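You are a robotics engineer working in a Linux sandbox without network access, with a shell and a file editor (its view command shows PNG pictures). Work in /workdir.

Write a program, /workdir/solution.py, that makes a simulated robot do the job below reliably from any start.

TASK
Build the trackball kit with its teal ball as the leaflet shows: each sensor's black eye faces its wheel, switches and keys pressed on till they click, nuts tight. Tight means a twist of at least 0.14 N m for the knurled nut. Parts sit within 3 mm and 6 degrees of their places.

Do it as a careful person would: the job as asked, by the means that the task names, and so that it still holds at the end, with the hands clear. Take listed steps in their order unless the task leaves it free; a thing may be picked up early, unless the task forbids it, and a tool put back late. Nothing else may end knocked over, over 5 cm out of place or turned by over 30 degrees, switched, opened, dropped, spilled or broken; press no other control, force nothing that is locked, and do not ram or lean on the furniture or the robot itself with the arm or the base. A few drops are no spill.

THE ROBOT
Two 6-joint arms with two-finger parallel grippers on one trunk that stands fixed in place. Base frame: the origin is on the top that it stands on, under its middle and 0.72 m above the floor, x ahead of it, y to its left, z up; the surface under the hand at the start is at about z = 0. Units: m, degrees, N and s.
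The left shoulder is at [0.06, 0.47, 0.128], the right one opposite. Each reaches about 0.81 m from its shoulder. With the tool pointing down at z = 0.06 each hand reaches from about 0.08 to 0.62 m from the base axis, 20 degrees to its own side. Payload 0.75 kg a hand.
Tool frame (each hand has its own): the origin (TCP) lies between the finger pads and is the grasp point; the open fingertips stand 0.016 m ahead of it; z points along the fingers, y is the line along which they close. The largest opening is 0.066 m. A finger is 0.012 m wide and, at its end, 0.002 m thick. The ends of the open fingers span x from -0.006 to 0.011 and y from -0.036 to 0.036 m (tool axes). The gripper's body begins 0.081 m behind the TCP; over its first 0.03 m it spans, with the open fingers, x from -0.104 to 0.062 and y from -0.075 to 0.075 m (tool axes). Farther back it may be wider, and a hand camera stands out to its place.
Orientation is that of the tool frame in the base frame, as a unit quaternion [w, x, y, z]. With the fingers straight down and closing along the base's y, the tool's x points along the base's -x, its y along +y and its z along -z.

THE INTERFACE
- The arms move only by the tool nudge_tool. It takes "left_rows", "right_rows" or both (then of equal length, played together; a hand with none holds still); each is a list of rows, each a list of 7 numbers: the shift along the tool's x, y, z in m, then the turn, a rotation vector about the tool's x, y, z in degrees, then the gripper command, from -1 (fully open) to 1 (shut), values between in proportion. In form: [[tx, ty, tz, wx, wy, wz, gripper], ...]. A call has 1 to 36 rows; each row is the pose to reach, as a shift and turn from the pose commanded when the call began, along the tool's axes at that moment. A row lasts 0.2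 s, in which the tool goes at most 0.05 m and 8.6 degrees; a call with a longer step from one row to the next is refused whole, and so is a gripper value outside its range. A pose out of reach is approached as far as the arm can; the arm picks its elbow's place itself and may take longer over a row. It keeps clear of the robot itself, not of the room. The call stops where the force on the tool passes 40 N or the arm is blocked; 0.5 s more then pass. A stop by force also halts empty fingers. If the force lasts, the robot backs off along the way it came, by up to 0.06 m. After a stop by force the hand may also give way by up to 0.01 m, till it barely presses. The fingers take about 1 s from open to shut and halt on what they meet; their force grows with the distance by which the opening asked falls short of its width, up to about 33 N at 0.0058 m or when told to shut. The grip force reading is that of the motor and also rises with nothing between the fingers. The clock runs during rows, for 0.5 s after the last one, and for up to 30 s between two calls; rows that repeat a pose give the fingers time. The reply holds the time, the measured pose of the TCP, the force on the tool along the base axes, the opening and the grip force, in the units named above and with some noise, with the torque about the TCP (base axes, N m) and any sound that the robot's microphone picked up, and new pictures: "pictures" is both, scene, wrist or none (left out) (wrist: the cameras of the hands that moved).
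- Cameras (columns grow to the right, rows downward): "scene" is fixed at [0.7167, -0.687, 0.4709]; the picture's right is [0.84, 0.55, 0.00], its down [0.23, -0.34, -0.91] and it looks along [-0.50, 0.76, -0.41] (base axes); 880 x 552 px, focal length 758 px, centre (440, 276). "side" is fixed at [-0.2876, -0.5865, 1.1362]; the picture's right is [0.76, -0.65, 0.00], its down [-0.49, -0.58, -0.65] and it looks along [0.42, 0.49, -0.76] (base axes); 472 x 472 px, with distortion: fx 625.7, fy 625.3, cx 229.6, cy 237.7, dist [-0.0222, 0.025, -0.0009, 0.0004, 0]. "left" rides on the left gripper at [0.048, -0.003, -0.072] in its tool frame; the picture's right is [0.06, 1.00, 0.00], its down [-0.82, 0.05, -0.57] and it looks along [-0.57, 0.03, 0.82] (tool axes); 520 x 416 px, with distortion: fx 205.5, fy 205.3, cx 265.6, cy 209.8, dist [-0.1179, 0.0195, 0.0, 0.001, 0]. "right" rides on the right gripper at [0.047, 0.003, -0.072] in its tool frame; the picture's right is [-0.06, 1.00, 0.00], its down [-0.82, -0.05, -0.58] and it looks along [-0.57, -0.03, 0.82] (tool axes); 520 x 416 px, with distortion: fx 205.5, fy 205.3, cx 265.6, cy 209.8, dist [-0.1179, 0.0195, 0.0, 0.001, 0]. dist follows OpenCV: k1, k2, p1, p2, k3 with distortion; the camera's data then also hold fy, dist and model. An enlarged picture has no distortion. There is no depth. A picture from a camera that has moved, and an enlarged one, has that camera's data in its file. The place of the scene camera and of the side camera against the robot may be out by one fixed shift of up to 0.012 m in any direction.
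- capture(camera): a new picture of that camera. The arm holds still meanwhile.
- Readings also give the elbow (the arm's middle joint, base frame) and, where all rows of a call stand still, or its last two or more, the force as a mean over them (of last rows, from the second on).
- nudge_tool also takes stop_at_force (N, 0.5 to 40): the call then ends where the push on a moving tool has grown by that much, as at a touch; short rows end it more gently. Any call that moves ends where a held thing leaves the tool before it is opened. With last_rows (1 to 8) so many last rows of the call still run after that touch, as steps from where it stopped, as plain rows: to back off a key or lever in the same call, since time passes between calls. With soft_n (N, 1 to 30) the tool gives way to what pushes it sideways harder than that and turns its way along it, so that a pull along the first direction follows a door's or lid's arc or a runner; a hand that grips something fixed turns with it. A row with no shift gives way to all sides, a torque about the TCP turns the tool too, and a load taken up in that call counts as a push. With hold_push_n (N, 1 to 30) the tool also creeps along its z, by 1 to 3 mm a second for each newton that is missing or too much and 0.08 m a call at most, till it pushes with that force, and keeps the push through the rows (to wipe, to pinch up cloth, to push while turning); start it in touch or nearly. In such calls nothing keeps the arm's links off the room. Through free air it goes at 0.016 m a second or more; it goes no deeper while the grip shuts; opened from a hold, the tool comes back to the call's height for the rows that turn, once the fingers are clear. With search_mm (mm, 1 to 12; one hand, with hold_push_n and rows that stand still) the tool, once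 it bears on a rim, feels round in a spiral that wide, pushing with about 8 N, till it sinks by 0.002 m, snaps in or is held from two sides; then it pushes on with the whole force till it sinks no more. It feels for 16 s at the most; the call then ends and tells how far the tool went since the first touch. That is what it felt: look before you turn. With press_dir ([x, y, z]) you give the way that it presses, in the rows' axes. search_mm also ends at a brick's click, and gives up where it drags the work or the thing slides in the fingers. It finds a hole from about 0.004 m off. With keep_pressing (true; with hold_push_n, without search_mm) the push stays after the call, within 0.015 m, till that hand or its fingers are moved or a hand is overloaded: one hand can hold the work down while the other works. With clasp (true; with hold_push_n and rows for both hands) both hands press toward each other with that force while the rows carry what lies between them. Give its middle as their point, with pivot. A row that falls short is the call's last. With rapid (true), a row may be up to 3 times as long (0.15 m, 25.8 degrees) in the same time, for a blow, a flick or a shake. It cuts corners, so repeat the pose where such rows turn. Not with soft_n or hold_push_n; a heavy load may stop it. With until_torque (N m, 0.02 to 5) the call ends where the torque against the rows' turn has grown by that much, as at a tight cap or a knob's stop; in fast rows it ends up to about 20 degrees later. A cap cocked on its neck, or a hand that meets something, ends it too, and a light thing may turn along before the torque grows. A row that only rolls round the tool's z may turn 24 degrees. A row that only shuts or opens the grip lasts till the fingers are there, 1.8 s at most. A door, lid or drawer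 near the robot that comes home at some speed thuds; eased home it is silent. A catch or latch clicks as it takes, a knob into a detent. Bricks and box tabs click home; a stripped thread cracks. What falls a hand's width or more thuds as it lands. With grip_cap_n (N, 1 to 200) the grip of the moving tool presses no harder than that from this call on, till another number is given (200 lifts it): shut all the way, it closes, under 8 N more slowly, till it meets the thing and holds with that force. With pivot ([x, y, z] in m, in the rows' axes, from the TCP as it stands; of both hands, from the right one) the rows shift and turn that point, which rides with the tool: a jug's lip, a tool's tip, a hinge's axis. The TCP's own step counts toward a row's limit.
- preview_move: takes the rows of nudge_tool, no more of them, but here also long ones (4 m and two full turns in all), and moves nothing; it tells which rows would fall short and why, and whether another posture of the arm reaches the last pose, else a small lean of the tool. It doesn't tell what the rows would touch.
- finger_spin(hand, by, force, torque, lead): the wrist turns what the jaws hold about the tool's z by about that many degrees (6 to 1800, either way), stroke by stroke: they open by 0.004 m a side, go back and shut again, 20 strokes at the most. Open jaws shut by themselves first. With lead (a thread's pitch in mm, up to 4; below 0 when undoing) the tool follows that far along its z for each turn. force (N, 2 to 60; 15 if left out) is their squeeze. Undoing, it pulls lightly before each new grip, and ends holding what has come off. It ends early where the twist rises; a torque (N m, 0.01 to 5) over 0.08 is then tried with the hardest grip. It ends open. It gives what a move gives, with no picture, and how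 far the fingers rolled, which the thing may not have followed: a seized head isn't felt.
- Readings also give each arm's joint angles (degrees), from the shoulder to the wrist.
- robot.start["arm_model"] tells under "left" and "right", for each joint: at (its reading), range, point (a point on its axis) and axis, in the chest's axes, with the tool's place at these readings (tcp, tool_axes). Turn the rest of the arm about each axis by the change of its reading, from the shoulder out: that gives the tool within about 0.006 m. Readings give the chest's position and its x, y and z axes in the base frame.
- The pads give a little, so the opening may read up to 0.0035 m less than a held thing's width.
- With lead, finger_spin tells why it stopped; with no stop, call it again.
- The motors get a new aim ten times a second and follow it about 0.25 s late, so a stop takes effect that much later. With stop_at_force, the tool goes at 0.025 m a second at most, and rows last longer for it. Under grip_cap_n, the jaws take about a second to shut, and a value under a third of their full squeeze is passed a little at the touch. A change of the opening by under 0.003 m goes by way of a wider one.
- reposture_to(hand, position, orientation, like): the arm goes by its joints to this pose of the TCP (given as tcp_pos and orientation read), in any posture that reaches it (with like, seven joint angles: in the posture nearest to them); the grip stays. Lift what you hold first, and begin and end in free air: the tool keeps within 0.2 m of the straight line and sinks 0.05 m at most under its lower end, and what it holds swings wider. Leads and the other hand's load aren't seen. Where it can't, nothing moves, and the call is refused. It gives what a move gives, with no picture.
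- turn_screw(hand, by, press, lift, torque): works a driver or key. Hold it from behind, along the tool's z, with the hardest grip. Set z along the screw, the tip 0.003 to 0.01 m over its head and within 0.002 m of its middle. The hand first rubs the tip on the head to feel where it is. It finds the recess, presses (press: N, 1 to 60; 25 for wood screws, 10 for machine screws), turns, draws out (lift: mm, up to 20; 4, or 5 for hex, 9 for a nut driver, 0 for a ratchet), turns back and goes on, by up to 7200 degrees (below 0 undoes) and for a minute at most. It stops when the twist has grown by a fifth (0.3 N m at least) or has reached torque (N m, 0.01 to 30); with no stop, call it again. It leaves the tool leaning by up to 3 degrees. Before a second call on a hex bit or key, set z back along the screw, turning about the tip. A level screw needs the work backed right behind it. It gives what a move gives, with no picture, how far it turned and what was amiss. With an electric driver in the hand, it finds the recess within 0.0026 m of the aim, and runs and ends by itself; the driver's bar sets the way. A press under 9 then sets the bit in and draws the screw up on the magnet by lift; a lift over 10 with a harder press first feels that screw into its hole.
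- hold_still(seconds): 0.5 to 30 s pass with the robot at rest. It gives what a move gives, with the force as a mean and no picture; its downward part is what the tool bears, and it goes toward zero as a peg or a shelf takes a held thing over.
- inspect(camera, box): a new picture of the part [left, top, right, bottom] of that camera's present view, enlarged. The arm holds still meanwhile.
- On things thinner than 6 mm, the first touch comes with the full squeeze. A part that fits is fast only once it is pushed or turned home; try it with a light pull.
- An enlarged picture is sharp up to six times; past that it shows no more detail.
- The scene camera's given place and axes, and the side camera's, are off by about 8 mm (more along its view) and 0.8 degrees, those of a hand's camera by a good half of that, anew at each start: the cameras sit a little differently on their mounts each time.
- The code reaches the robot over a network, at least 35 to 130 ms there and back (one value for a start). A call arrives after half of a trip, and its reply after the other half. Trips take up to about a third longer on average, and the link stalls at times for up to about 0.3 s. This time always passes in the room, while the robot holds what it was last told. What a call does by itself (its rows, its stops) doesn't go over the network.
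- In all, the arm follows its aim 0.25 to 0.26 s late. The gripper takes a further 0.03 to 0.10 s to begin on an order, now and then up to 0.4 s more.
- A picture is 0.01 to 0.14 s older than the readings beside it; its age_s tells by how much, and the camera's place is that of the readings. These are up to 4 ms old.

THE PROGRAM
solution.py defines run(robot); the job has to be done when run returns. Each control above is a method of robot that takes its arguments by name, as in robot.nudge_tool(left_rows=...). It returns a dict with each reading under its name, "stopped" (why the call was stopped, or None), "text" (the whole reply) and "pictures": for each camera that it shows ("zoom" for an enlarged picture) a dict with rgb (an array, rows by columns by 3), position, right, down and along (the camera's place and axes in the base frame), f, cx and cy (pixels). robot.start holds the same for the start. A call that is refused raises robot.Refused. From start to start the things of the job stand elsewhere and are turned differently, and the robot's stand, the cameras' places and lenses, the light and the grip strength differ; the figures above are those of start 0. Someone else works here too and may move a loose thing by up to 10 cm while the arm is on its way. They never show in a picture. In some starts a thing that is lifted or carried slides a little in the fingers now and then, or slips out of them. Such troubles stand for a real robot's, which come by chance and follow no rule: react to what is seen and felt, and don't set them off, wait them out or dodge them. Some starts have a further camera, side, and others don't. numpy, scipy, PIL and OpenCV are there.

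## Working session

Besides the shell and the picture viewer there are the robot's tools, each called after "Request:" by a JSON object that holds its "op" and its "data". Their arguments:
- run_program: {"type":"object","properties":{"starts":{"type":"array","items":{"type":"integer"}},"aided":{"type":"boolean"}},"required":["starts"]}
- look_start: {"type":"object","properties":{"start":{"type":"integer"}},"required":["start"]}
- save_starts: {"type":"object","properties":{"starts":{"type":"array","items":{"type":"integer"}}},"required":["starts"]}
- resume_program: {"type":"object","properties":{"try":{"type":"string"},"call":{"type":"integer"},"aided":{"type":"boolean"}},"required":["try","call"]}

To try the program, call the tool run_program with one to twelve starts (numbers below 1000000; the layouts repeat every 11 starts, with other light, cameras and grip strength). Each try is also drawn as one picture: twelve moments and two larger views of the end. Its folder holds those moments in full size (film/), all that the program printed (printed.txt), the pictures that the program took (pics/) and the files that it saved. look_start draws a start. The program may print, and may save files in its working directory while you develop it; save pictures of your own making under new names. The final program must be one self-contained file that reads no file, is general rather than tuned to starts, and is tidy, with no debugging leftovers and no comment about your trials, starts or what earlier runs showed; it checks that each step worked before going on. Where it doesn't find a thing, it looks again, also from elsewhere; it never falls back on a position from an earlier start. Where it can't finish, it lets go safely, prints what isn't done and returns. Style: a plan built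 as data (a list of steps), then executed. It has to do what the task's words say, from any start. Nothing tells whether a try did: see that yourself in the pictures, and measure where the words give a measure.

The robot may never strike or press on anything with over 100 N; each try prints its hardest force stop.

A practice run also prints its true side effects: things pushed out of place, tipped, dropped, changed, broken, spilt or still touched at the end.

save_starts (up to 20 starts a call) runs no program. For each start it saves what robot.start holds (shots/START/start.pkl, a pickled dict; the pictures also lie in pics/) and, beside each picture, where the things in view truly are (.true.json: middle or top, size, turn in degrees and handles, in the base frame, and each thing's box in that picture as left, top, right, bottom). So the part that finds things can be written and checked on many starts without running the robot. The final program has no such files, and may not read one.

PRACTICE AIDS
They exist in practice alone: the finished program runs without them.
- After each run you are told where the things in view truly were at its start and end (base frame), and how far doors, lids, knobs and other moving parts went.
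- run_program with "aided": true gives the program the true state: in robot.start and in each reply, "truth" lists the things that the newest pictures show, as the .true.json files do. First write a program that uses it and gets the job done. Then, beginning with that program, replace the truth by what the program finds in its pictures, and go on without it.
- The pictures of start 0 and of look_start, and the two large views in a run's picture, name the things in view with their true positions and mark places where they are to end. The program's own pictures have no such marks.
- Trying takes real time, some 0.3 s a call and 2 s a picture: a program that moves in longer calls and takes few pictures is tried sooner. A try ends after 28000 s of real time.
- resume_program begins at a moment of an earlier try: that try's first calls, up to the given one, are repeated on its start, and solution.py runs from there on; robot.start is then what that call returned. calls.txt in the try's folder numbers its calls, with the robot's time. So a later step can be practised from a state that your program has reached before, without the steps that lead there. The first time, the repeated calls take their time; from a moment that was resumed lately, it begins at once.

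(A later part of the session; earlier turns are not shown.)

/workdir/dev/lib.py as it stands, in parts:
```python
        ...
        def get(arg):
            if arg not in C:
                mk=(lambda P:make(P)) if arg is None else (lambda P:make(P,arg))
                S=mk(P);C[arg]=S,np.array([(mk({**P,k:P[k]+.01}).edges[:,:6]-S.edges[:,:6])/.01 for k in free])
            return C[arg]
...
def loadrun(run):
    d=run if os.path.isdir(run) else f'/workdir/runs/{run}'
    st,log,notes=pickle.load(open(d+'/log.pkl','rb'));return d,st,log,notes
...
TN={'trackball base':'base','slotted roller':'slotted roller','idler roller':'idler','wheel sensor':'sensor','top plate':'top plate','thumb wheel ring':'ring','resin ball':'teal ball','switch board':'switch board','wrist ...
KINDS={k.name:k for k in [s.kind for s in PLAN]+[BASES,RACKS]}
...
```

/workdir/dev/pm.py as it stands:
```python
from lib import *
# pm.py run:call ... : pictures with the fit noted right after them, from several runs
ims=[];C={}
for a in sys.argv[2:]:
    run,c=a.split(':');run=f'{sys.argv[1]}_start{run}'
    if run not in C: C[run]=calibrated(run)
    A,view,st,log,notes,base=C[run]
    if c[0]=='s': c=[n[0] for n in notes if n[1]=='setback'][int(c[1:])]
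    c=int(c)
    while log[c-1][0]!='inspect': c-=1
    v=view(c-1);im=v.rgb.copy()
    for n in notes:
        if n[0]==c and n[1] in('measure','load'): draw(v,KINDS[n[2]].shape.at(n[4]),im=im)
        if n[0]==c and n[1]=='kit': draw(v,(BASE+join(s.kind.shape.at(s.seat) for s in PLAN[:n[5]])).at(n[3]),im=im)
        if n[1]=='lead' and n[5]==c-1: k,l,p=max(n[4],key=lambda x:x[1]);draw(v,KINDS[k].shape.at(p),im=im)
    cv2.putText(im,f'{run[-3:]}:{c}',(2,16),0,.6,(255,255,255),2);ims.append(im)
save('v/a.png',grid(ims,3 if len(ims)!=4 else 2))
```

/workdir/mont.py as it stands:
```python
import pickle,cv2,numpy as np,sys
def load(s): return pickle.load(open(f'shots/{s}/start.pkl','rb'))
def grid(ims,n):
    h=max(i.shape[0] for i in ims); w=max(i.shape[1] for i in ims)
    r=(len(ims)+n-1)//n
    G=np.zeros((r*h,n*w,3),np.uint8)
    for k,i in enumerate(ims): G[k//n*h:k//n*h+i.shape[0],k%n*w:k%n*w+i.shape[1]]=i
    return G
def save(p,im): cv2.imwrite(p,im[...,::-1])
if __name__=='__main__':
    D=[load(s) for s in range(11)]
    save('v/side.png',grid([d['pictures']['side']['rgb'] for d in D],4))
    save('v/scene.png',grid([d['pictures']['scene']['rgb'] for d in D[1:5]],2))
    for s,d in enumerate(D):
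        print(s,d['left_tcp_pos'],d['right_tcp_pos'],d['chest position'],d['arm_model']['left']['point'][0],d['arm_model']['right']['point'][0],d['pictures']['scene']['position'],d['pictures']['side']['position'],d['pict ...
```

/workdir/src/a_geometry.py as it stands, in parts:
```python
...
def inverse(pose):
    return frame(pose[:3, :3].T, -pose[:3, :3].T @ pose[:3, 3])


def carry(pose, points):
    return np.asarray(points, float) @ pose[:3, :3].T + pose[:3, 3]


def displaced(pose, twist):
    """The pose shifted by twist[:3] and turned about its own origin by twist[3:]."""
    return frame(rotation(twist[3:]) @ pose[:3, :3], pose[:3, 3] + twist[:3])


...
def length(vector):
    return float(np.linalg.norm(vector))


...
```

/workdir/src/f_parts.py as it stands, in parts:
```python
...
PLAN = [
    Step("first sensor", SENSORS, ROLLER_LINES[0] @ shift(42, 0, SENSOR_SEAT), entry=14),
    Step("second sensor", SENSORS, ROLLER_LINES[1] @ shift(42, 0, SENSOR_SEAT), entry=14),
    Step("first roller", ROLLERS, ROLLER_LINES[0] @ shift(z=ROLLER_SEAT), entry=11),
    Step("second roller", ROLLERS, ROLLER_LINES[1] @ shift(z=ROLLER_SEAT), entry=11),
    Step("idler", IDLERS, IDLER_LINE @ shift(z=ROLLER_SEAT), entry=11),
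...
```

```bash
cd /workdir/dev && cat > r1.py <<'E'
from lib import *
np.set_printoptions(precision=1)
for run in sorted(glob.glob('/workdir/runs/022_*')):
    d,st,log,notes=loadrun(run);cur=''
    for i,n in enumerate(notes):
        if n[1]=='route': cur=n[2];r=n
        if n[1]=='grasp' and ('roller' in cur or 'idler' in cur):
            sh=notes[i+1];ld=next((m for m in notes[i:] if m[1] in('load','setback')),None)
            G=inverse(n[3]) # tool in part frame
            tip=carry(G,[3.5,0,16])
            ln=np.degrees(np.arcsin(G[0,2]))
            s=''
            if ld[1]=='load':
                H=inverse(displaced(inverse(r[8]),ld[5]));s=carry(H,[3.5,0,16]),round(np.degrees(np.arcsin(H[0,2])),1)
            print(run[-3:],cur[:8].ljust(8),r[3][0],'sx %+d'%np.sign(G[0,0]),'tip',tip,'lean %.1f'%ln,'shut %.1f'%sh[2],'after',s,n[0])
E
python3 r1.py
```

```text
220 first ro l sx -1 tip [ 0.7 -0.2 -2.7] lean 0.2 shut 10.9 after (array([ 1.2, -0.1, -3.2]), np.float64(1.0)) 279
220 second r l sx -1 tip [-0.4  0.2 -3.1] lean 0.6 shut 10.9 after (array([-0.6, -0.1, -3.8]), np.float64(1.4)) 317
220 idler    l sx -1 tip [ 0.9 -1.2 -3.1] lean 0.9 shut 10.8 after (array([ 0.7, -0.1, -3.4]), np.float64(1.0)) 354
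221 first ro l sx +1 tip [ 0.3 -0.2 -3.2] lean 0.5 shut 10.7 after (array([ 0.3,  0.1, -3.5]), np.float64(0.5)) 356
221 second r l sx -1 tip [ 0.5 -0.4 -3.2] lean 0.8 shut 10.8 after (array([ 0.4, -0.1, -3.3]), np.float64(1.2)) 394
221 idler    l sx -1 tip [ 0.2 -1.1 -3.6] lean 1.4 shut 10.7 after (array([ 0.9, -0.2, -3.5]), np.float64(1.3)) 433
222 first ro l sx -1 tip [ 0.5 -0.9 -2.9] lean 1.1 shut 11.1 after (array([ 0.8, -0.1, -3.1]), np.float64(2.7)) 248
222 second r l sx +1 tip [ 2.7  0.6 -3.3] lean 0.5 shut 11.7 after (array([ 4.8,  0.1, -3.9]), np.float64(7.5)) 281
222 second r l sx -1 tip [-0.7  0.5 -2.2] lean -15.1 shut 11.6 after (array([ 0.5, -0.1, -3.2]), np.float64(-14.3)) 453
223 first ro l sx -1 tip [ 0.1  0.4 -2.9] lean 0.9 shut 10.7 after (array([ 1. , -0.1, -2.5]), np.float64(1.5)) 315
223 second r l sx -1 tip [ 0.3 -0.2 -3. ] lean 0.2 shut 10.9 after (array([ 0.8, -0.1, -3.7]), np.float64(0.8)) 350
223 idler    l sx -1 tip [ 0.2 -0.  -3.3] lean 1.1 shut 11.0 after (array([-0.2, -0.1, -2.9]), np.float64(0.8)) 389
224 first ro l sx -1 tip [-0.3 -0.2 -3.3] lean -0.0 shut 10.9 after (array([ 0.5, -0.1, -3.3]), np.float64(3.1)) 342
224 second r l sx -1 tip [ 0.6  0.  -2.9] lean 0.4 shut 10.7 after (array([ 0.6, -0.1, -2.6]), np.float64(0.9)) 385
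224 idler    l sx -1 tip [-0.1 -0.  -2.6] lean 0.3 shut 10.6 after (array([ 0.2, -0.1, -2.5]), np.float64(0.2)) 424
225 first ro l sx +1 tip [-0.1 -0.3 -3.1] lean 0.5 shut 10.6 after (array([-0.4, -0.1, -3.7]), np.float64(0.6)) 282
225 second r l sx -1 tip [-0.3  0.  -2.8] lean 1.2 shut 11.0 after (array([-0.3, -0.1, -3.6]), np.float64(2.0)) 333
225 idler    l sx -1 tip [-0.2  0.1 -3.9] lean 1.0 shut 10.8 after (array([-0.8, -0.1, -3.9]), np.float64(1.4)) 371
226 first ro l sx -1 tip [ 0.5 -0.6 -2.8] lean 0.7 shut 10.7 after (array([ 1. , -0.1, -3.3]), np.float64(0.8)) 264
226 second r l sx -1 tip [-1.1 -0.2 -2.4] lean 0.7 shut 10.7 after (array([-0.4, -0.1, -2.5]), np.float64(1.2)) 305
226 idler    l sx -1 tip [ 0.3  0.8 -2.4] lean 0.2 shut 10.8 after (array([ 0.1, -0.1, -2.3]), np.float64(0.3)) 343
227 first ro l sx -1 tip [ 0.1  0.7 -2.6] lean 0.8 shut 11.0 after (array([ 1. , -0.1, -3.3]), np.float64(1.5)) 292
227 second r l sx -1 tip [-0.2  0.3 -3.6] lean 0.7 shut 10.8 after (array([ 0.2, -0.1, -4.9]), np.float64(1.2)) 328
227 idler    l sx -1 tip [ 1.4 -0.1 -3. ] lean 1.4 shut 10.7 after (array([ 1.1, -0.1, -2.7]), np.float64(1.1)) 368
228 first ro l sx +1 tip [-1.5  1.  -4.1] lean 0.8 shut 10.5 after (array([-1.6,  0. , -2.5]), np.float64(0.8)) 280
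228 second r l sx -1 tip [ 0.3  0.9 -2.9] lean 0.1 shut 10.9 after (array([ 1.1, -0.1, -3.6]), np.float64(1.3)) 564
228 idler    l sx -1 tip [ 0.5 -0.5 -2.7] lean 2.3 shut 11.5 after (array([ 1. ,  0. , -3.1]), np.float64(7.1)) 616
228 idler    l sx -1 tip [-0.8 -0.6 -3.4] lean -0.2 shut 10.4 after (array([-1. , -0.1, -3.4]), np.float64(-0.1)) 658
228 idler    r sx -1 tip [-0.  -0.6 -3.1] lean -1.2 shut 10.4 after (array([ 1.6,  0.2, -2.6]), np.float64(-0.7)) 700
229 first ro l sx -1 tip [-0.8 -0.5 -3.5] lean 0.6 shut 10.7 after (array([ 0.2, -0.1, -3.8]), np.float64(1.5)) 283
229 second r l sx -1 tip [-0.7 -0.2 -3.7] lean 0.8 shut 10.7 after (array([-0.6, -0.1, -3.4]), np.float64(1.2)) 324
229 idler    l sx -1 tip [-0.3 -0.  -3.7] lean 1.3 shut 10.9 after (array([-0.7, -0.2, -3.3]), np.float64(1.4)) 367
230 first ro l sx -1 tip [ 0.4 -0.2 -3. ] lean 0.2 shut 10.8 after (array([ 0.6, -0.1, -3.2]), np.float64(0.4)) 261
230 second r l sx -1 tip [ 0.4 -0.1 -3.3] lean 0.7 shut 10.5 after (array([ 1.3, -0.1, -3.5]), np.float64(1.3)) 300
230 idler    l sx -1 tip [-0.1 -0.2 -2.8] lean 0.7 shut 10.7 after (array([ 0.9, -0.1, -1.3]), np.float64(0.9)) 340
```

```bash
cd /workdir/dev && python3 lg.py 022_start228 'idler,first roller' route,measure,grasp,shut,load,setback,seated | cut -c1-900 | head -20 && python3 pm.py 022 228:616 228:622 222:281 227:368 229:367 228:564
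```

```text
== first roller left c8 w12 g7.0 7.0  @266; meas 0.61 z31.6 [0.2 0.6 -1.0 1.3 0.2 -0.2] @269; meas 0.64 z31.9 [0.3 -0.1 0.3 -0.2 -0.1 0.1] @271; meas 0.63 z31.9 [-0.3 -0.3 0.1 -0.0 -0.1 0.0] @278; grasp [0.5 1.9 -1.2 -0.7 -0.6 -0.3]; shut 10.5; load 0.63 [1.7 0.1 0.5 2.5 -0.8 -0.2] @285; load 0.62 [1.7 0.1 0.6 4.2 -0.9 -0.1] @288; load 0.61 [1.7 0.1 0.6 5.5 -0.9 -0.1] @294; load 0.63 [1.7 0.1 0.5 5.6 -0.9 -0.0] @305; load 0.62 [1.7 0.1 0.5 5.7 -0.9 -0.0] @311; load 0.62 [1.7 0.1 0.6 5.8 -0.9 -0.0] @316; load 0.63 [1.6 0.1 0.6 5.8 -0.9 -0.0] @324; load 0.62 [1.7 0.1 0.6 5.8 -0.8 -0.0] @331; load 0.58 [1.7 0.1 0.5 6.0 -0.6 -0.0] @340; meas 0.55 z34.8 [-0.4 -0.0 0.0 0.0 -1.6 -0.2] @346; SEATED [-0.0 -0.4 0.0 1.6 -0.1 -0.2]; SETBACK no hand can get hold of the slotted roller @346; 
== idler left c6 w12 g7.0 7.0  @604; meas 0.63 z30.6 [2.5 -0.8 1.3 0.8 0.1 -0.0] @607; meas 0.66 z31.4 [0.1 0.5 0.8 0.8 0.2 -0.0] @609; meas 0.57 z31.3 [0.0 -0.2 -0.1 0.2 0.1 -0.0] @614; grasp [-0.7 -0.0 0.5 -2.1 -1.0 -0.2]; shut 11.5; load 0.62 [0.6 -0.1 -0.1 -1.0 7.1 -0.3] @622; SETBACK the base is not where it was seen @623; 
== idler left c14 w12 g7.0 7.0 RELAY 172.0 34.0 @646; meas 0.75 z4.6 [-1.1 -1.2 -0.5 -0.4 -0.2 -0.1] @649; meas 0.75 z4.6 [-0.1 -0.2 0.1 0.3 0.1 -0.1] @651; meas 0.69 z5.1 [0.2 -0.1 0.4 0.1 0.0 -0.0] @656; grasp [-0.7 0.6 -0.4 0.1 0.4 0.1]; shut 10.4; load 0.71 [-1.0 0.1 -0.4 -0.4 -0.1 -0.0] @662; SETBACK no hand can get hold of the idler @672; 
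== idler right c3 w12 g7.0 7.0  @685; meas 0.72 z5.3 [0.7 1.4 -0.8 1.3 0.0 0.2] @690; meas 0.73 z5.4 [-0.2 -0.2 0.1 0.4 0.0 0.1] @692; meas 0.66 z5.6 [0.0 0.3 0.2 0.3 -0.1 0.0] @698; grasp [0.6 0.3 -0.2 -1.2 0.2 0.0]; shut 10.4; load 0.71 [1.7 -0.1 0.4 0.9 -0.7 0.1] @705; load 0.72 [1.7 -0.2 0.4 1.4 -0.7 0.3] @710; load 0.53 [1.9 -0.1 0.0 1.5 -0.5 0.2] @722; meas 0.72 z34.8 [0.1 -0.5 0.3 0.1 -0.7 0.1] @728; SEATED [0.4 0.2 0.3 0.7 0.4 0.1]; 
```

View /workdir/dev/v/a.png

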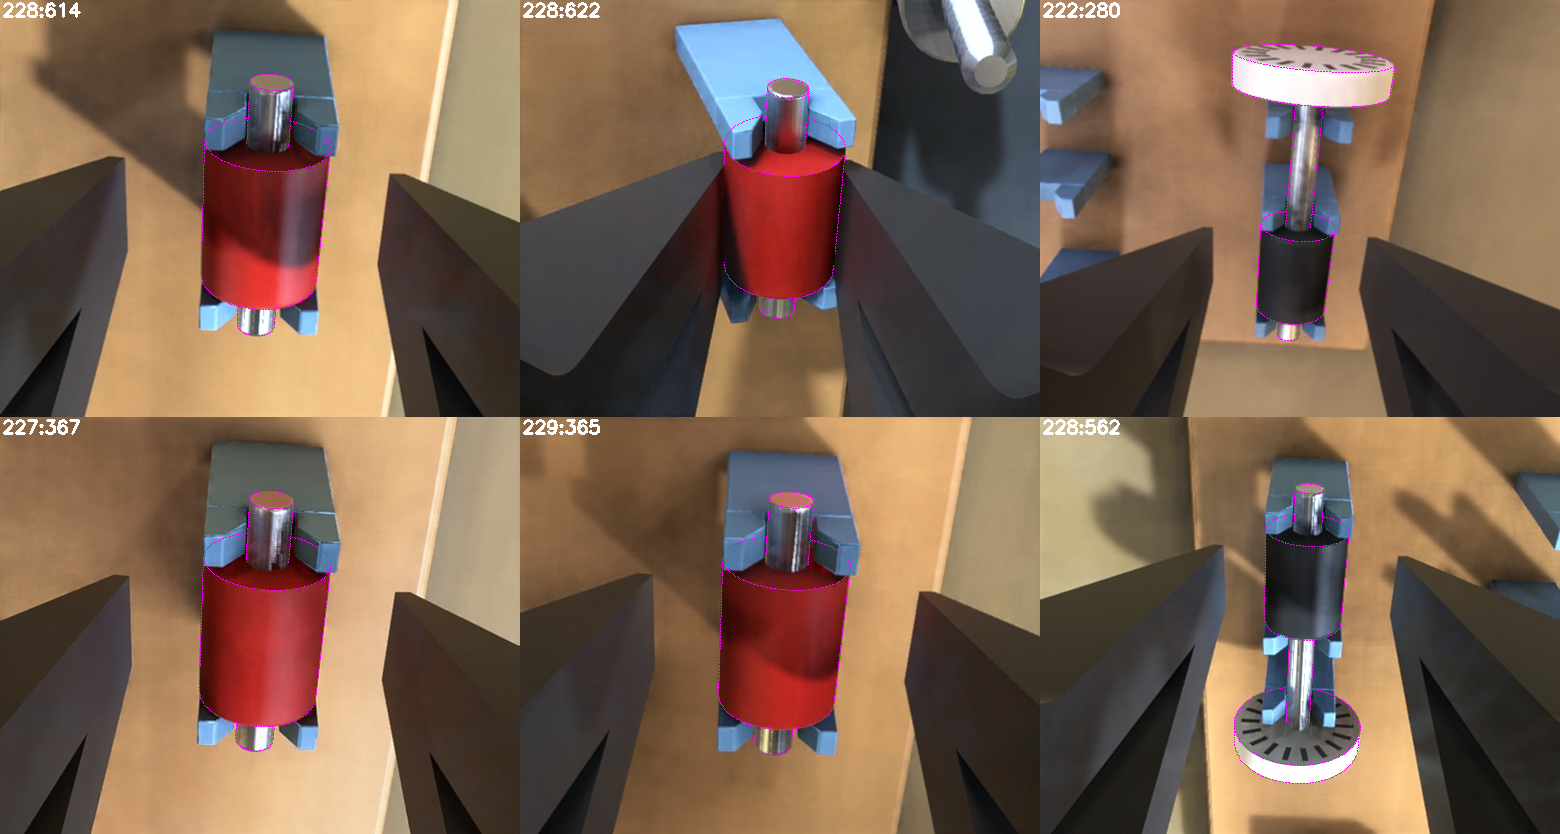

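```bash
cd /workdir/dev && cat > r2.py <<'E'
from lib import *
np.set_printoptions(precision=1)
for run in sorted(glob.glob(f'/workdir/runs/{sys.argv[1]}_*')):
    d,st,log,notes=loadrun(run);cur='';line=''
    for i,n in enumerate(notes):
        if n[1]=='route':
            if line: print(line)
            cur=n[2];r=n;line=''
        if not('key' in cur or 'switch' in cur and 'board' not in cur): continue
        if n[1]=='info' and n[2]=='left': line+=f'{run[-3:]} {cur[:8]:8s} {r[3][0]} left {n[3]:.1f} {"S" if "snap" in n[4] else ""} '
        if n[1]=='press':
            h=log[n[0]-1][2].get('heard') or ''
            line+=f'| {n[2]}: {n[3][2,3]:.1f} F{log[n[0]-1][2][r[3]+"_force"][2]:.0f} {"SNAP" if "snap" in h else ""}{"POP" if "pop" in h else ""}'
            if notes[i+1][1]!='press':
                line+=' then '+str([(j-n[0],log[j][2].get('heard')[:20]) for j in range(n[0],min(n[0]+5,len(log))) if log[j][2].get('heard')])
        if n[1]=='seated': line+=f' seated z{n[3][2]:.1f}'
    if line: print(line)
E
python3 r2.py 022 | cut -c1-260; for s in 220 221 223 225 226 229 230; do python3 lg.py 022_start$s nut info | tr ';' '\n' | grep wrench | cut -c1-150; done
```

```text
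220 red swit r left -0.1 S | 7: -0.1 F13  then [] seated z1.7
220 yellow s l left 0.7 S | 7: 0.7 F13  then [] seated z1.5
220 red key  l left 0.7 S | 7: 0.6 F14  then [] seated z2.1
220 yellow k r left -0.6 S | 7: -0.5 F14  then [] seated z-0.4
221 red swit l left -0.0 S | 7: -0.0 F16  then [] seated z1.4
221 yellow s r left -1.4 S | 7: -1.5 F12  then [] seated z1.3
221 red key  l left 0.5 S | 7: 0.5 F15  then [] seated z-1.7
221 yellow k r left -0.9  | 7: -1.1 F14 | 10: -1.1 F16 | 13: -1.0 F19 | 17: -1.2 F22 | 21: -1.2 F26  then [(0, 'snap')]221 yellow k r left 8.7 S 221 yellow k r left 8.8 S 
223 red swit l left 0.7 S | 7: 0.7 F13  then [] seated z1.1
223 yellow s r left -0.6 S | 7: -0.7 F10  then [] seated z1.4
223 red key  r left 0.2 S | 7: 0.1 F11  then [] seated z1.1
223 yellow k r left 0.2 S | 7: 0.3 F15  then [] seated z1.8
224 red swit l left -0.0 S | 7: -0.0 F13  then [] seated z1.5
224 yellow s l left 0.4 S | 7: 0.4 F13  then [] seated z0.8
224 red key  r left 1.1 S | 7: 0.9 F8  then [] seated z1.6
224 yellow k l left 0.4 S | 7: 0.3 F16  then [] seated z0.4
225 red swit r left -0.0 S | 7: -0.0 F15  then [] seated z1.4
225 yellow s l left 0.7 S | 7: 0.7 F10  then [] seated z1.8
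225 red key  l left 0.3 S | 7: 0.4 F14  then [] seated z0.9
225 yellow k r left -0.6 S | 7: -0.7 F15  then [] seated z-0.1
226 red swit r left -0.0 S | 7: -0.0 F15  then [] seated z2.3
226 yellow s r left -1.0 S | 7: -1.0 F15  then [] seated z1.7
226 red key  l left 1.0 S | 7: 0.9 F11  then [] seated z1.6
226 yellow k r left 0.7 S | 7: 0.5 F12  then [] seated z0.9
227 red swit l left -0.1 S | 7: -0.1 F11  then [] seated z1.8
227 yellow s r left -0.9 S | 7: -1.0 F15  then [] seated z1.2
227 red key  r left -0.4 S | 7: -0.3 F12  then [] seated z0.7
227 yellow k r left 0.0 S | 7: 0.1 F16  then [] seated z-0.5
228 red swit r left -0.3 S | 7: -0.5 F14  then [] seated z1.3
228 yellow s r left -0.4 S | 7: -0.5 F16  then [] seated z1.5
228 red key  r left 0.1  | 7: 0.1 F16 | 10: 0.1 F16 | 13: 0.0 F19 | 17: -0.1 F24 | 21: -0.2 F25  then []228 red key  r left 0.5 S | 7: 0.6 F12  then [] seated z1.3
228 yellow k r left 0.6 S | 7: 0.5 F16  then [] seated z-0.3
229 red swit l left -0.5 S | 7: -0.4 F13  then [] seated z1.8
229 yellow s l left 0.5 S | 7: 0.5 F12  then [] seated z1.5
229 red key  l left -0.1 S | 7: -0.2 F14  then [] seated z0.7
229 yellow k l left 0.4 S | 7: 0.3 F16  then [] seated z-0.1
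230 red swit l left -0.3 S | 7: -0.4 F15  then [] seated z1.3
230 yellow s l left 0.6 S | 7: 0.7 F8  then [] seated z2.6
230 red key  r left 0.4 S | 7: 0.6 F14  then [] seated z0.8
230 yellow k r left 0.0 S | 7: 0.0 F14  then [] seated z1.1
 INFO wrench 11.3 0.0 21.7 16.7 29.8 w 19.9 -0.0 0.2 0.0
 INFO wrench 8.5 0.0 7.5 5.5 20.5 26.5 25.4 29.5 w 19.6 0.2 -0.4 0.0
 INFO wrench 7.8 0.0 14.2 16.3 19.2 13.1 17.5 19.7 17.5 11.4 w 20.3 -1.3 2.2 0.2
 INFO wrench 11.5 0.0 13.4 17.5 18.7 20.4 24.6 23.6 21.5 22.5 21.6 19.4 w 20.8 -1.9 -1.3 -0.2
 INFO wrench 11.0 0.0 9.1 16.1 18.2 24.1 22.1 34.1 w 19.6 0.2 0.5 0.2
 INFO wrench 11.3 0.0 -8.3 -4.3 0.7 -0.3 1.7 10.7 9.7 8.7 16.7 13.7 21.7 w 19.4 -0.1 0.2 -0.0
 INFO wrench 8.0 0.0 11.0 14.0 19.0 15.9 24.1 23.0 34.1 w 19.3 -0.1 0.2 0.0
 INFO wrench 8.8 0.0 11.2 17.3 16.3 20.3 25.4 30.2 w 19.8 0.2 -0.3 -0.0
 INFO wrench 8.7 0.0 14.3 21.3 22.3 22.3 19.3 14.3 7.3 16.3 2.3 2.3 -8.7 w 20.0 -0.2 0.5 -0.1
 INFO wrench 10.0 0.0 23.0 28.0 w 19.5 0.5 0.0 -0.0
 INFO wrench 10.0 0.0 13.1 16.1 19.1 19.2 28.2 w 19.4 0.1 -0.1 0.0
 INFO wrench 13.8 0.0 9.2 16.2 9.2 16.2 4.2 10.2 6.2 -3.8 -0.8 4.2 7.2 w 19.2 -0.3 0.9 -0.1
 INFO wrench 13.8 0.0 11.2 22.3 24.3 31.2 w 19.6 -0.3 -0.3 0.2
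 INFO wrench 8.5 0.0 11.5 13.5 14.5 21.5 17.5 22.6 30.5 w 19.5 -0.4 -0.0 0.1
```

```bash
cd /workdir/dev && python3 - <<'E'
from lib import *
st=loadrun('011_start100')[1]
for t in st['truth']: print(t['name'],np.array(t['centre'])*1e3,np.array(t.get('size',0))*1e3)
E
for s in 220 223 225 226 229; do python3 lg.py 022_start$s rest route,measure,load,kit,info,setback,seated | cut -c1-800 | head -2; done;  python3 pm.py 022 220:s0 223:s0 226:s0 229:s0 229:s1 230:s0; for s in 220 223 226 229 230; do grep -c . ../runs/022_start$s/printed.txt; cat ../runs/022_start$s/printed.txt | cut -c1-100| uniq -c; done
```

```text
trackball base [305.   0.  36.] [150. 197.  71.]
slotted roller [237. 209.  32.] [46. 22. 22.]
slotted roller [277. 209.  32.] [46. 22. 22.]
idler roller [317. 218.  32.] [27. 12. 12.]
wheel sensor [485. 217.  15.] [15. 18. 29.]
wheel sensor [ 304. -205.   15.] [15. 18. 29.]
top plate [495. 228.   8.] [142.  94.  15.]
thumb wheel ring [438. 382.   5.] [76. 76.  9.]
resin ball [ 406. -171.   33.] [52. 52. 52.]
switch board [  58. -144.    7.] [112.  34.  15.]
wrist rest [ 400. -361.   12.] [120.  38.  24.]
knurled nut [ 93. -34.   8.] [22. 22. 15.]
knurled nut [129. 234.   8.] [22. 22. 15.]
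key switch [368. 160.  11.] [14. 14. 21.]
key switch [ 281. -135.   11.] [14. 14. 21.]
key cap [146.   7.   8.] [26. 26. 15.]

== wrist rest right c11 w38 g7.0 7.0  @1022; meas 0.82 z0.1 [-1.1 -0.2 -0.7 0.2 -1.8 -0.2] @1025; meas 0.81 z-0.3 [-0.5 0.1 -0.4 0.2 0.1 -0.2] @1027; meas 0.79 z-0.7 [0.4 0.0 -0.4 0.1 0.4 0.1] @1033; load 0.81 [-1.1 0.4 0.0 1.0 -1.9 -0.5] @1042; kit 0.74 [0.1 1.1 0.4 0.1 0.2 -0.2]; load 0.84 [-1.1 0.5 0.1 0.7 -1.8 -0.6] @1046; kit 0.72 [0.4 -0.1 0.4 -0.1 -0.2 -0.2]; load 0.85 [-1.3 0.3 -1.3 0.6 -0.8 -0.9] @1058; INFO left -0.2 ; kit 0.78 [-0.1 -0.4 -1.1 0.2 -0.2 0.4]; meas 0.84 z17.4 [-0.4 0.2 1.6 3.2 0.7 0.2] @1064; SEATED [-0.2 -0.4 1.7 -0.7 3.2 0.2]; SETBACK the wrist rest does not sit in its place @1064; INFO follow 0.6 -0.2 0.6 0.2 -0.0 -0.0 0.0; INFO follow 0.6 0.0 -0.1 -0.3 -0.0 -0.0 -0.0; 

== wrist rest right c11 w38 g7.0 7.0  @1026; meas 0.86 z1.7 [-2.9 -0.2 -1.0 0.3 -0.7 -0.4] @1029; meas 0.83 z0.8 [-0.4 0.4 -0.8 0.7 0.5 0.1] @1031; meas 0.81 z0.4 [-0.2 0.2 -0.4 0.6 0.3 -0.1] @1036; load 0.84 [0.1 -0.3 -1.6 1.2 -1.1 -0.2] @1043; kit 0.77 [-0.2 0.4 0.7 0.4 0.0 0.2]; load 0.84 [0.1 -0.5 -1.7 1.6 -1.0 0.0] @1049; kit 0.77 [0.2 0.2 0.4 0.3 -0.1 -0.0]; load 0.85 [0.1 -0.5 -1.7 1.6 -1.1 0.1] @1059; INFO left 1.2 ; kit 0.75 [0.1 0.4 -0.7 -0.5 -0.0 -0.0]; meas 0.79 z17.6 [-0.6 -1.1 1.1 -3.0 0.6 -0.5] @1065; SEATED [1.1 -0.6 1.1 -0.6 -3.0 -0.5]; SETBACK the wrist rest does not sit in its place @1065; INFO follow 0.7 0.1 -1.4 -0.1 -0.0 0.0 -0.0; INFO follow 0.7 0.1 0.1 -0.2 -0.0 0.0 -0.0; 

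== wrist rest right c21 w38 g7.0 7.0 RELAY 306.0 -198.0 @1072; meas 0.83 z1.2 [-0.5 -0.5 0.7 -0.2 1.1 -0.1] @1075; meas 0.73 z0.9 [0.5 0.0 -0.3 0.3 -0.4 0.0] @1077; meas 0.58 z0.9 [0.1 0.0 0.0 0.2 -0.3 -0.1] @1082; load 0.74 [0.3 -0.1 0.1 -0.0 -0.9 0.5] @1087; 

== wrist rest right c10 w38 g7.0 7.0  @1078; meas 0.87 z-2.6 [0.4 -0.7 -5.1 -0.5 -0.0 -0.3] @1081; meas 0.81 z-1.6 [0.2 -0.1 1.0 -0.6 -0.4 0.0] @1083; meas 0.74 z-1.8 [-0.4 -0.2 -0.2 -0.1 -0.1 -0.1] @1087; load 0.75 [0.7 -0.1 -1.7 0.6 3.0 -0.0] @1095; kit 0.62 [-0.8 -0.6 -0.3 0.3 -0.3 -0.4]; load 0.78 [0.8 -0.2 -1.7 1.0 3.0 0.1] @1100; kit 0.68 [0.1 -0.4 1.3 -0.1 0.1 0.1]; load 0.86 [1.2 -0.1 -1.3 0.6 4.5 -0.0] @1111; INFO left 0.2 ; kit 0.70 [-0.4 -0.1 -0.8 -0.1 0.3 -0.2]; meas 0.86 z19.6 [-0.1 0.2 3.4 0.5 1.6 0.4] @1117; SEATED [-0.1 0.2 3.4 0.5 1.6 0.4]; SETBACK the wrist rest does not sit in its place @1117; INFO follow 0.6 0.0 0.6 -0.1 0.0 0.0 -0.0; INFO follow 0.6 0.0 -0.1 -0.5 0.0 0.0 0.0; 

== wrist rest right c21 w38 g7.0 7.0 RELAY 158.0 -46.0 @1134; meas 0.62 z-1.4 [-0.1 -0.9 -1.8 0.7 0.1 0.0] @1137; meas 0.65 z-0.3 [-0.2 -0.5 1.1 0.0 0.1 0.0] @1139; meas 0.66 z0.0 [-0.2 -0.3 0.3 -0.1 0.0 -0.1] @1145; load 0.77 [0.4 -0.2 0.3 -0.3 -0.1 -0.2] @1150; 
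7
      1 setback: the nut is not where it was seen
      5 setback: the wrist rest does not sit in its place
      1 not done: wrist rest
7
      1 setback: the sensor is not where it was seen
      5 setback: the wrist rest does not sit in its place
      1 not done: wrist rest
7
      1 setback: the red key is not where it was seen
      5 setback: the wrist rest does not sit in its place
      1 not done: wrist rest
8
      1 setback: the first nut does not sit in its place
      1 setback: the ring does not sit in its place
      1 setback: the wrist rest is not where it was seen
      4 setback: the wrist rest does not sit in its place
      1 not done: wrist rest
9
      1 setback: the nut is not where it was seen
      1 setback: stopped in row 8 (right hand): the force on the tool passed its limit at 40 N (the readings
      1 setback: stopped in row 5 (right hand): the force on the tool passed its limit at 40 N (the readings
      1 setback: the ball does not sit in its place
      4 setback: no hand can get hold of the teal ball
      1 not done: ball, wrist rest
```

View /workdir/dev/v/a.png

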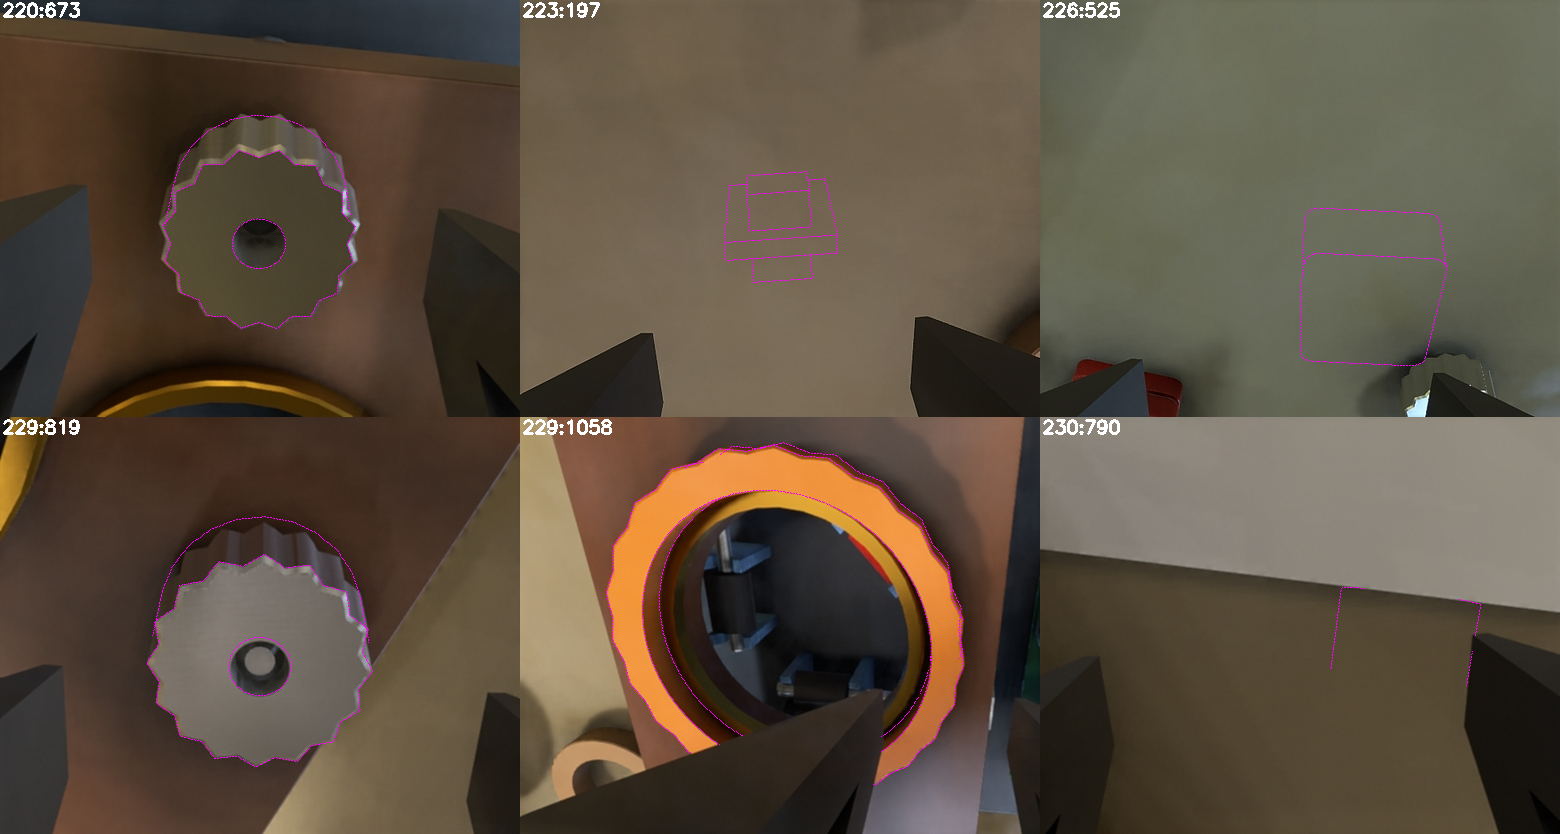

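```bash
cd /workdir/dev && python3 pm.py 022 220:1064 223:1065 226:1117 220:1025 220:1046 226:1081 
```

```text
(no output)
```

View /workdir/dev/v/a.png

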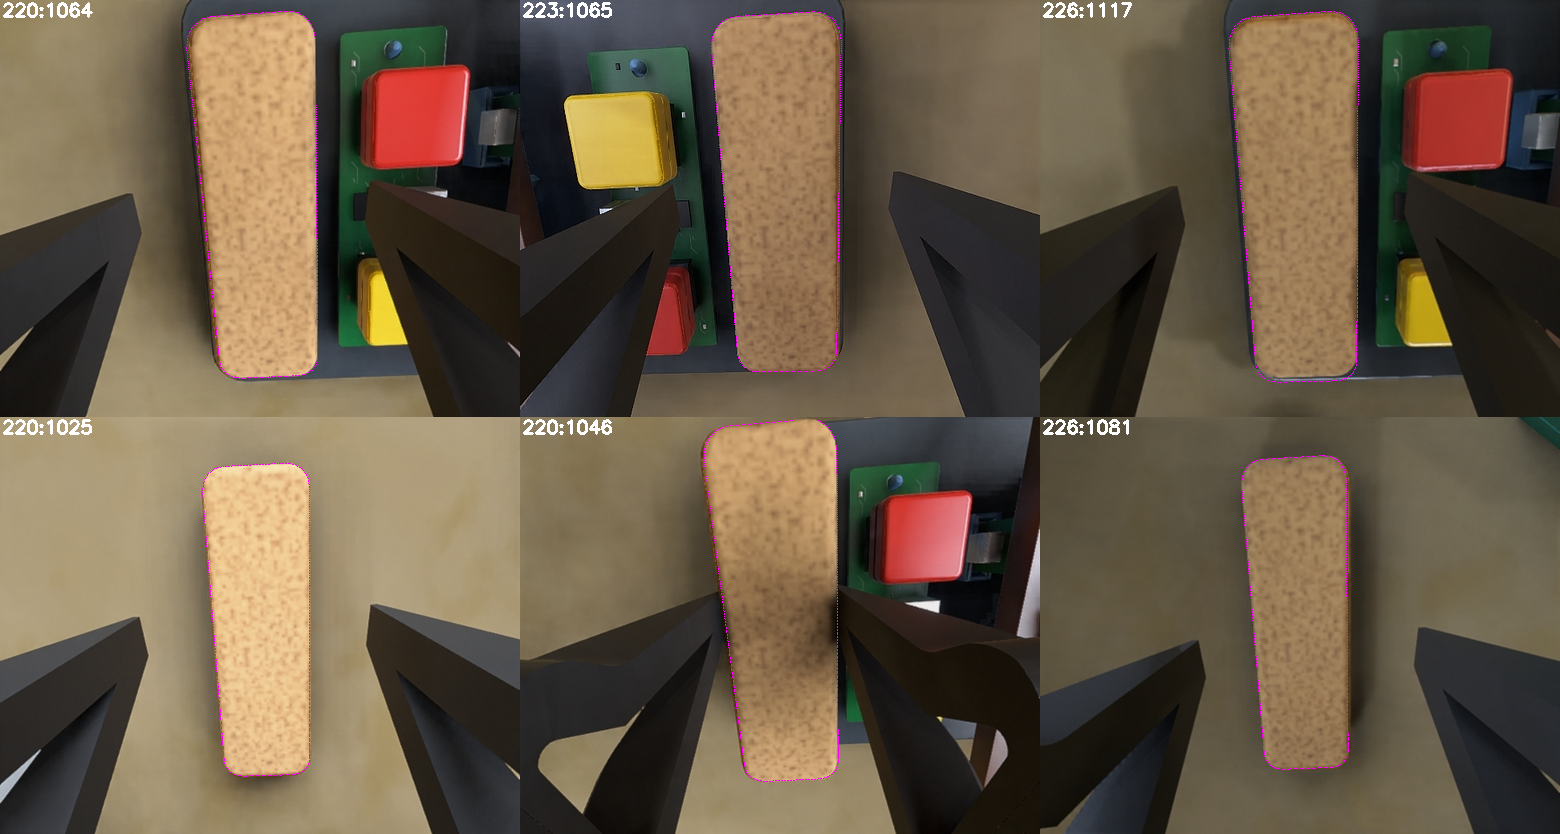

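```bash
cd /workdir/dev && cat > ss2.py <<'E'
from lib import *
from collections import defaultdict
S=defaultdict(list)
for run in sorted(glob.glob(f'/workdir/runs/{sys.argv[1]}_*')):
    d,st,log,notes=loadrun(run)
    for i,n in enumerate(notes):
        if n[1]=='seated':
            m,k=notes[i-1],notes[i-2];kind=KINDS[m[2]];P=m[4];seat=displaced(inverse(k[3])@P,-n[3])
            o=carry(P,kind.hull)-carry(k[3]@seat,kind.hull)
            S[n[2].split()[-1]].append((o[:,2].max(),length(o.mean(0)[:2]),np.ptp(o[:,2])))
for k in S:
    a=np.array(S[k]);print(k,[s.entry for s in PLAN if s.name.endswith(k)][0],len(a),'z',np.sort(a[:,0])[::-1][:7].round(1),'xy',np.sort(a[:,1])[::-1][:4].round(1),'ptp',np.sort(a[:,2])[::-1][:4].round(1))
E
python3 ss2.py 022; python3 lg.py 022_start229 ring | cut -c1-1100 | head -3;  python3 lg.py 022_start225 ring | cut -c1-1100 | head -3
```

```text
sensor 14 22 z [1.6 1.3 0.7 0.7 0.7 0.5 0.4] xy [1.  1.  0.9 0.8] ptp [1.6 1.1 0.6 0.6]
roller 11 21 z [1.  0.8 0.8 0.7 0.7 0.6 0.5] xy [1.8 1.1 1.  0.8] ptp [1.2 1.  0.8 0.6]
idler 11 10 z [ 2.6  0.4  0.4  0.4  0.3 -0.1 -0.2] xy [0.9 0.8 0.7 0.6] ptp [0.4 0.4 0.4 0.3]
board 9 10 z [1.1 0.9 0.6 0.5 0.4 0.4 0.4] xy [0.7 0.7 0.5 0.5] ptp [1.3 0.9 0.9 0.8]
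switch 6 20 z [2.6 2.6 2.5 2.4 2.1 2.1 2. ] xy [1.  0.9 0.8 0.8] ptp [1.5 1.3 1.  0.9]
key 8 19 z [3.  2.9 2.2 1.7 1.7 1.5 1.5] xy [1.8 1.  0.9 0.9] ptp [2.5 1.5 1.2 1. ]
plate 26 9 z [ 1.5  0.7  0.2  0.1 -0.2 -0.3 -0.7] xy [1.9 1.8 1.2 1.1] ptp [3.2 3.1 1.5 1.1]
nut 11 35 z [4.3 3.9 1.5 1.5 1.3 1.  1. ] xy [2.4 1.4 1.2 1.1] ptp [1.1 0.9 0.9 0.6]
ring 6 9 z [6.1 1.  0.7 0.6 0.6 0.5 0.4] xy [1.3 1.2 0.9 0.8] ptp [4.5 0.9 0.6 0.6]
ball 22 8 z [4.7 3.7 2.6 1.6 1.4 0.7 0.6] xy [1.4 1.  1.  0.9] ptp [3.2 2.3 1.7 1.2]
rest 11 20 z [7.8 7.7 6.8 6.1 5.6 5.6 5.5] xy [1.7 1.6 1.6 1.5] ptp [9.3 7.6 7.4 7.3]

== ring left c3 w7.6 g7.0 7.0  @1020; meas 0.85 z0.7 [-0.1 -0.0 0.6 0.6 0.7 0.1] @1024; meas 0.81 z0.7 [0.0 0.2 -0.0 -0.3 -0.2 0.0] @1026; meas 0.80 z0.7 [0.2 -0.1 0.0 -0.0 -0.2 0.1] @1029; grasp [-0.6 -4.2 0.1 -1.2 -0.2 0.3]; shut 5.4; load 0.79 [0.3 0.2 0.3 -1.4 0.5 3.4] @1034; kit 0.61 [0.3 -0.1 -0.6 -0.7 0.1 0.0]; load 0.76 [0.3 0.2 0.1 -1.6 0.3 3.6] @1042; kit 0.60 [0.7 1.1 0.0 0.0 -0.1 -0.0]; sink p0(0.5 0.1 8.1); p0(-0.1 0.2 5.6); p0(0.2 -0.1 3.3); p2(0.2 -0.0 2.8); p2(0.1 0.1 0.3); p2(-0.2 0.2 -0.8); p4(-0.2 -0.1 -0.7); p6(-0.1 -0.1 -0.7); load 0.76 [0.5 -0.0 -2.2 2.2 1.2 3.5] @1052; INFO left -0.5 ; kit 0.63 [0.1 -2.6 0.0 0.1 0.2 0.2]; meas 0.80 z61.3 [0.1 1.0 3.9 -3.0 1.8 -1.0] @1058; SEATED [-0.1 -1.0 3.9 3.1 -1.6 -1.0]; SETBACK the ring does not sit in its place @1058; INFO follow 0.6 -0.1 -0.2 -0.7 -0.0 0.0 0.0; INFO follow 0.6 -0.0 -0.0 -0.7 -0.0 0.0 0.0; 
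== ring left c4 w7.6 g7.0 7.0  @1063; meas 0.82 z61.4 [0.2 0.3 0.1 0.2 -0.1 0.0] @1067; meas 0.79 z61.3 [-0.0 -0.3 -0.1 0.0 0.1 0.0] @1069; meas 0.78 z61.3 [0.1 0.0 -0.1 -0.1 -0.1 -0.0] @1074; grasp [0.1 0.5 -0.2 0.3 0.1 0.1]; shut 5.7; load 0.74 [0.7 -0.2 -0.4 0.9 -0.4 -1.8] @1080; kit 0.55 [0.1 0.8 -0.0 -0.3 -0.0 -0.1]; load 0.77 [0.8 -0.2 -0.4 0.8 -0.3 -2.1] @1085; kit 0.58 [-0.1 -0.0 -0.1 -0.2 0.0 -0.0]; sink p0(-0.5 -0.2 8.0); p0(0.1 -0.3 6.0); p0(-0.2 0.1 4.0); p0(0.2 0.1 1.6); p0(0.2 -0.4 0.6); p2(0.2 -0.4 0.5); p4(0.2 -0.5 0.6); p6(0.2 -0.4 0.6); load 0.78 [0.9 -0.2 -0.4 0.5 -0.1 -2.5] @1095; INFO left 0.2 ; kit 0.61 [0.2 0.1 -0.4 0.3 0.3 -0.0]; meas 0.82 z58.2 [-0.4 -0.2 0.7 0.4 0.1 1.1] @1101; SEATED [0.4 0.3 0.7 -0.4 -0.1 1.1]; 

== ring left c4 w7.6 g7.0 7.0  @998; meas 0.81 z-0.2 [0.4 0.0 -0.5 0.1 0.1 -0.2] @1003; meas 0.80 z0.0 [0.0 0.2 0.2 -0.0 0.1 0.1] @1005; meas 0.80 z0.0 [-0.4 0.1 -0.0 0.0 0.1 0.0] @1009; grasp [0.6 -0.2 -0.3 0.1 -0.6 0.3]; shut 6.1; load 0.76 [-0.5 -0.2 -0.6 0.2 0.3 1.7] @1017; kit 0.56 [0.2 -0.2 0.1 0.1 0.6 -0.2]; load 0.79 [-0.5 -0.2 -0.4 0.0 0.0 1.8] @1022; kit 0.55 [-0.2 -0.2 0.7 0.0 -0.2 -0.0]; sink p0(0.4 0.9 3.3); p0(0.5 0.4 0.8); p0(0.4 0.2 -1.8); p2(0.4 0.2 -1.8); p4(0.4 0.2 -1.9); p6(0.4 0.2 -1.9); load 0.81 [-0.4 -0.2 -0.3 -0.0 0.1 1.8] @1030; INFO left -1.8 ; kit 0.63 [0.3 -0.7 -0.9 0.1 0.1 -0.1]; meas 0.81 z58.0 [0.0 0.4 -0.0 -0.1 -0.4 0.1] @1036; SEATED [-0.4 0.0 -0.0 0.4 -0.1 0.1]; 
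```

```bash
cd /workdir/dev && cat > ld.py <<'E'
from lib import *
from collections import defaultdict
def truth_for(s):
    st=loadrun(f'011_start{100+(s-100)%11}')[1];return [(TN[t['name']],np.array(t['centre'])*1e3) for t in st['truth']]
if __name__=='__main__':
  T=defaultdict(list);F=defaultdict(list)
  for run in sorted(glob.glob(f'/workdir/runs/{sys.argv[1]}_*')):
    d,st,log,notes=loadrun(run);s=int(run.split('start')[1]);tr=truth_for(s)
    lo=[n for n in notes if n[1]=='loose']
    if not lo: print(s,'no survey');continue
    first=lo[0]
    got=[(k,l,carry(p,KINDS[k].middle)) for k,l,p in first[2]]
    miss=[(k,c.round()) for k,c in tr if k!='base' and not any(g[0].endswith(k) and length(g[2]-c)<25 for g in got)]
    false=[(k,round(l,2),c.round()) for k,l,c in got if k not in('rack','yellow key') and not any(k.endswith(t) and length(x-c)<25 for t,x in tr)]
    print(s,'calls',first[0],'leads',sum(n[1]=='lead' and n[0]<=first[0] for n in notes),'n',len(got),'MISS',miss,'FALSE',false)
    for k,c in miss:
        for n in notes:
            if n[1]=='lead' and n[0]<=first[0] and length((n[2]-c)[:2])<50: print('    near',k,n[2].round(),round(n[3]),[(a,round(b,2)) for a,b,_ in n[4]],'call',n[5]+1)
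    for n in notes:
        if n[1]=='lead' and n[0]<=first[0]:
            k,l,p=max(n[4],key=lambda x:x[1]);c=carry(p,KINDS[k].middle)
            ok=any(k.endswith(t) and length(x-c)<25 for t,x in tr) or k in('rack','yellow key') and any(g[0]==k and length(g[2]-c)<25 for g in got)
            (T if ok else F)[k].append((round(l,2),f'{s}:{n[5]+1}'))
  for k in T: print(k,'true',sorted(T[k])[:3],'false',sorted(F[k])[::-1][:4])
E
python3 ld.py 022
```

```text
220 calls 182 leads 66 n 17 MISS [] FALSE []
221 calls 196 leads 79 n 17 MISS [] FALSE []
222 calls 160 leads 51 n 17 MISS [] FALSE []
223 calls 193 leads 79 n 17 MISS [] FALSE []
224 calls 248 leads 103 n 16 MISS [('ring', array([288., 383.,   5.]))] FALSE []
    near ring [291. 383.  12.] 40 [('wrist rest', 0.01)] call 175
    near ring [290. 383.  12.] 39 [('ring', 0.11)] call 174
    near ring [289. 382.  12.] 42 [('top plate', 0.05), ('ring', 0.11)] call 209
    near ring [288. 383.  12.] 42 [('ring', 0.15)] call 244
225 calls 186 leads 69 n 17 MISS [] FALSE []
226 calls 168 leads 59 n 17 MISS [] FALSE []
227 calls 194 leads 75 n 17 MISS [('wrist rest', array([ 149., -242.,   12.]))] FALSE [('wrist rest', 0.32, array([ 563., -137.,   13.]))]
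    near wrist rest [ 146. -236.   12.] 64 [('wrist rest', 0.21)] call 93
    near wrist rest [ 150. -238.   12.] 68 [('top plate', 0.03)] call 173
228 calls 185 leads 70 n 17 MISS [('wrist rest', array([ 135., -218.,   12.]))] FALSE [('wrist rest', 0.4, array([211., 167.,  25.]))]
    near wrist rest [ 131. -219.   12.] 67 [('wrist rest', 0.33)] call 109
229 calls 189 leads 68 n 17 MISS [] FALSE []
230 calls 174 leads 62 n 17 MISS [('nut', array([74., -1.,  8.]))] FALSE [('nut', 0.67, array([ 641., -548.,   11.]))]
    near nut [78.  4. 12.] 16 [('nut', 0.63)] call 162
base true [(0.69, '224:40'), (0.69, '226:39'), (0.7, '220:40')] false [(0.1, '230:44'), (0.08, '229:44'), (0.08, '220:44'), (0.07, '230:42')]
rack true [(0.19, '227:76'), (0.21, '220:76'), (0.22, '223:74')] false [(0.24, '221:76'), (0.15, '224:76'), (0.09, '225:73'), (0.07, '230:73')]
top plate true [(0.23, '221:163'), (0.23, '227:188'), (0.31, '225:178')] false [(0.28, '225:166'), (0.1, '224:182'), (0.08, '224:189'), (0.07, '227:171')]
wrist rest true [(0.21, '227:93'), (0.33, '228:109'), (0.59, '224:106')] false [(0.62, '230:148'), (0.58, '221:169'), (0.41, '222:144'), (0.4, '228:140')]
switch board true [(0.66, '226:104'), (0.68, '224:146'), (0.69, '221:119')] false [(0.1, '225:134'), (0.08, '229:137'), (0.07, '229:94'), (0.07, '224:159')]
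ring true [(0.11, '224:174'), (0.11, '224:209'), (0.15, '224:244')] false [(0.03, '230:114'), (0.03, '228:123'), (0.03, '224:169'), (0.03, '224:167')]
teal ball true [(0.74, '220:108'), (0.77, '227:102'), (0.79, '224:111')] false [(0.16, '230:87'), (0.16, '228:90'), (0.16, '223:84'), (0.16, '222:88')]
red key true [(0.87, '225:138'), (0.9, '221:147'), (0.9, '222:95')] false [(0.03, '223:149'), (0.01, '225:157'), (0.01, '223:156'), (0.0, '228:145')]
yellow key true [(0.81, '224:121'), (0.85, '230:113'), (0.89, '226:123')] false [(0.0, '223:97'), (0.0, '223:157'), (0.0, '223:105')]
red switch true [(0.7, '226:121'), (0.75, '229:120'), (0.8, '230:120')] false [(0.24, '221:134'), (0.23, '225:121'), (0.22, '229:125'), (0.22, '228:124')]
yellow switch true [(0.7, '224:138'), (0.7, '228:130'), (0.78, '229:131')] false [(0.2, '229:118'), (0.2, '220:106'), (0.19, '229:104'), (0.19, '228:118')]
sensor true [(0.46, '221:160'), (0.49, '225:129'), (0.57, '229:151')] false [(0.21, '226:87'), (0.2, '223:145'), (0.19, '226:109'), (0.18, '229:96')]
nut true [(0.08, '224:211'), (0.48, '220:182'), (0.58, '224:207')] false [(0.67, '230:153'), (0.54, '227:165'), (0.45, '221:193'), (0.43, '226:159')]
```

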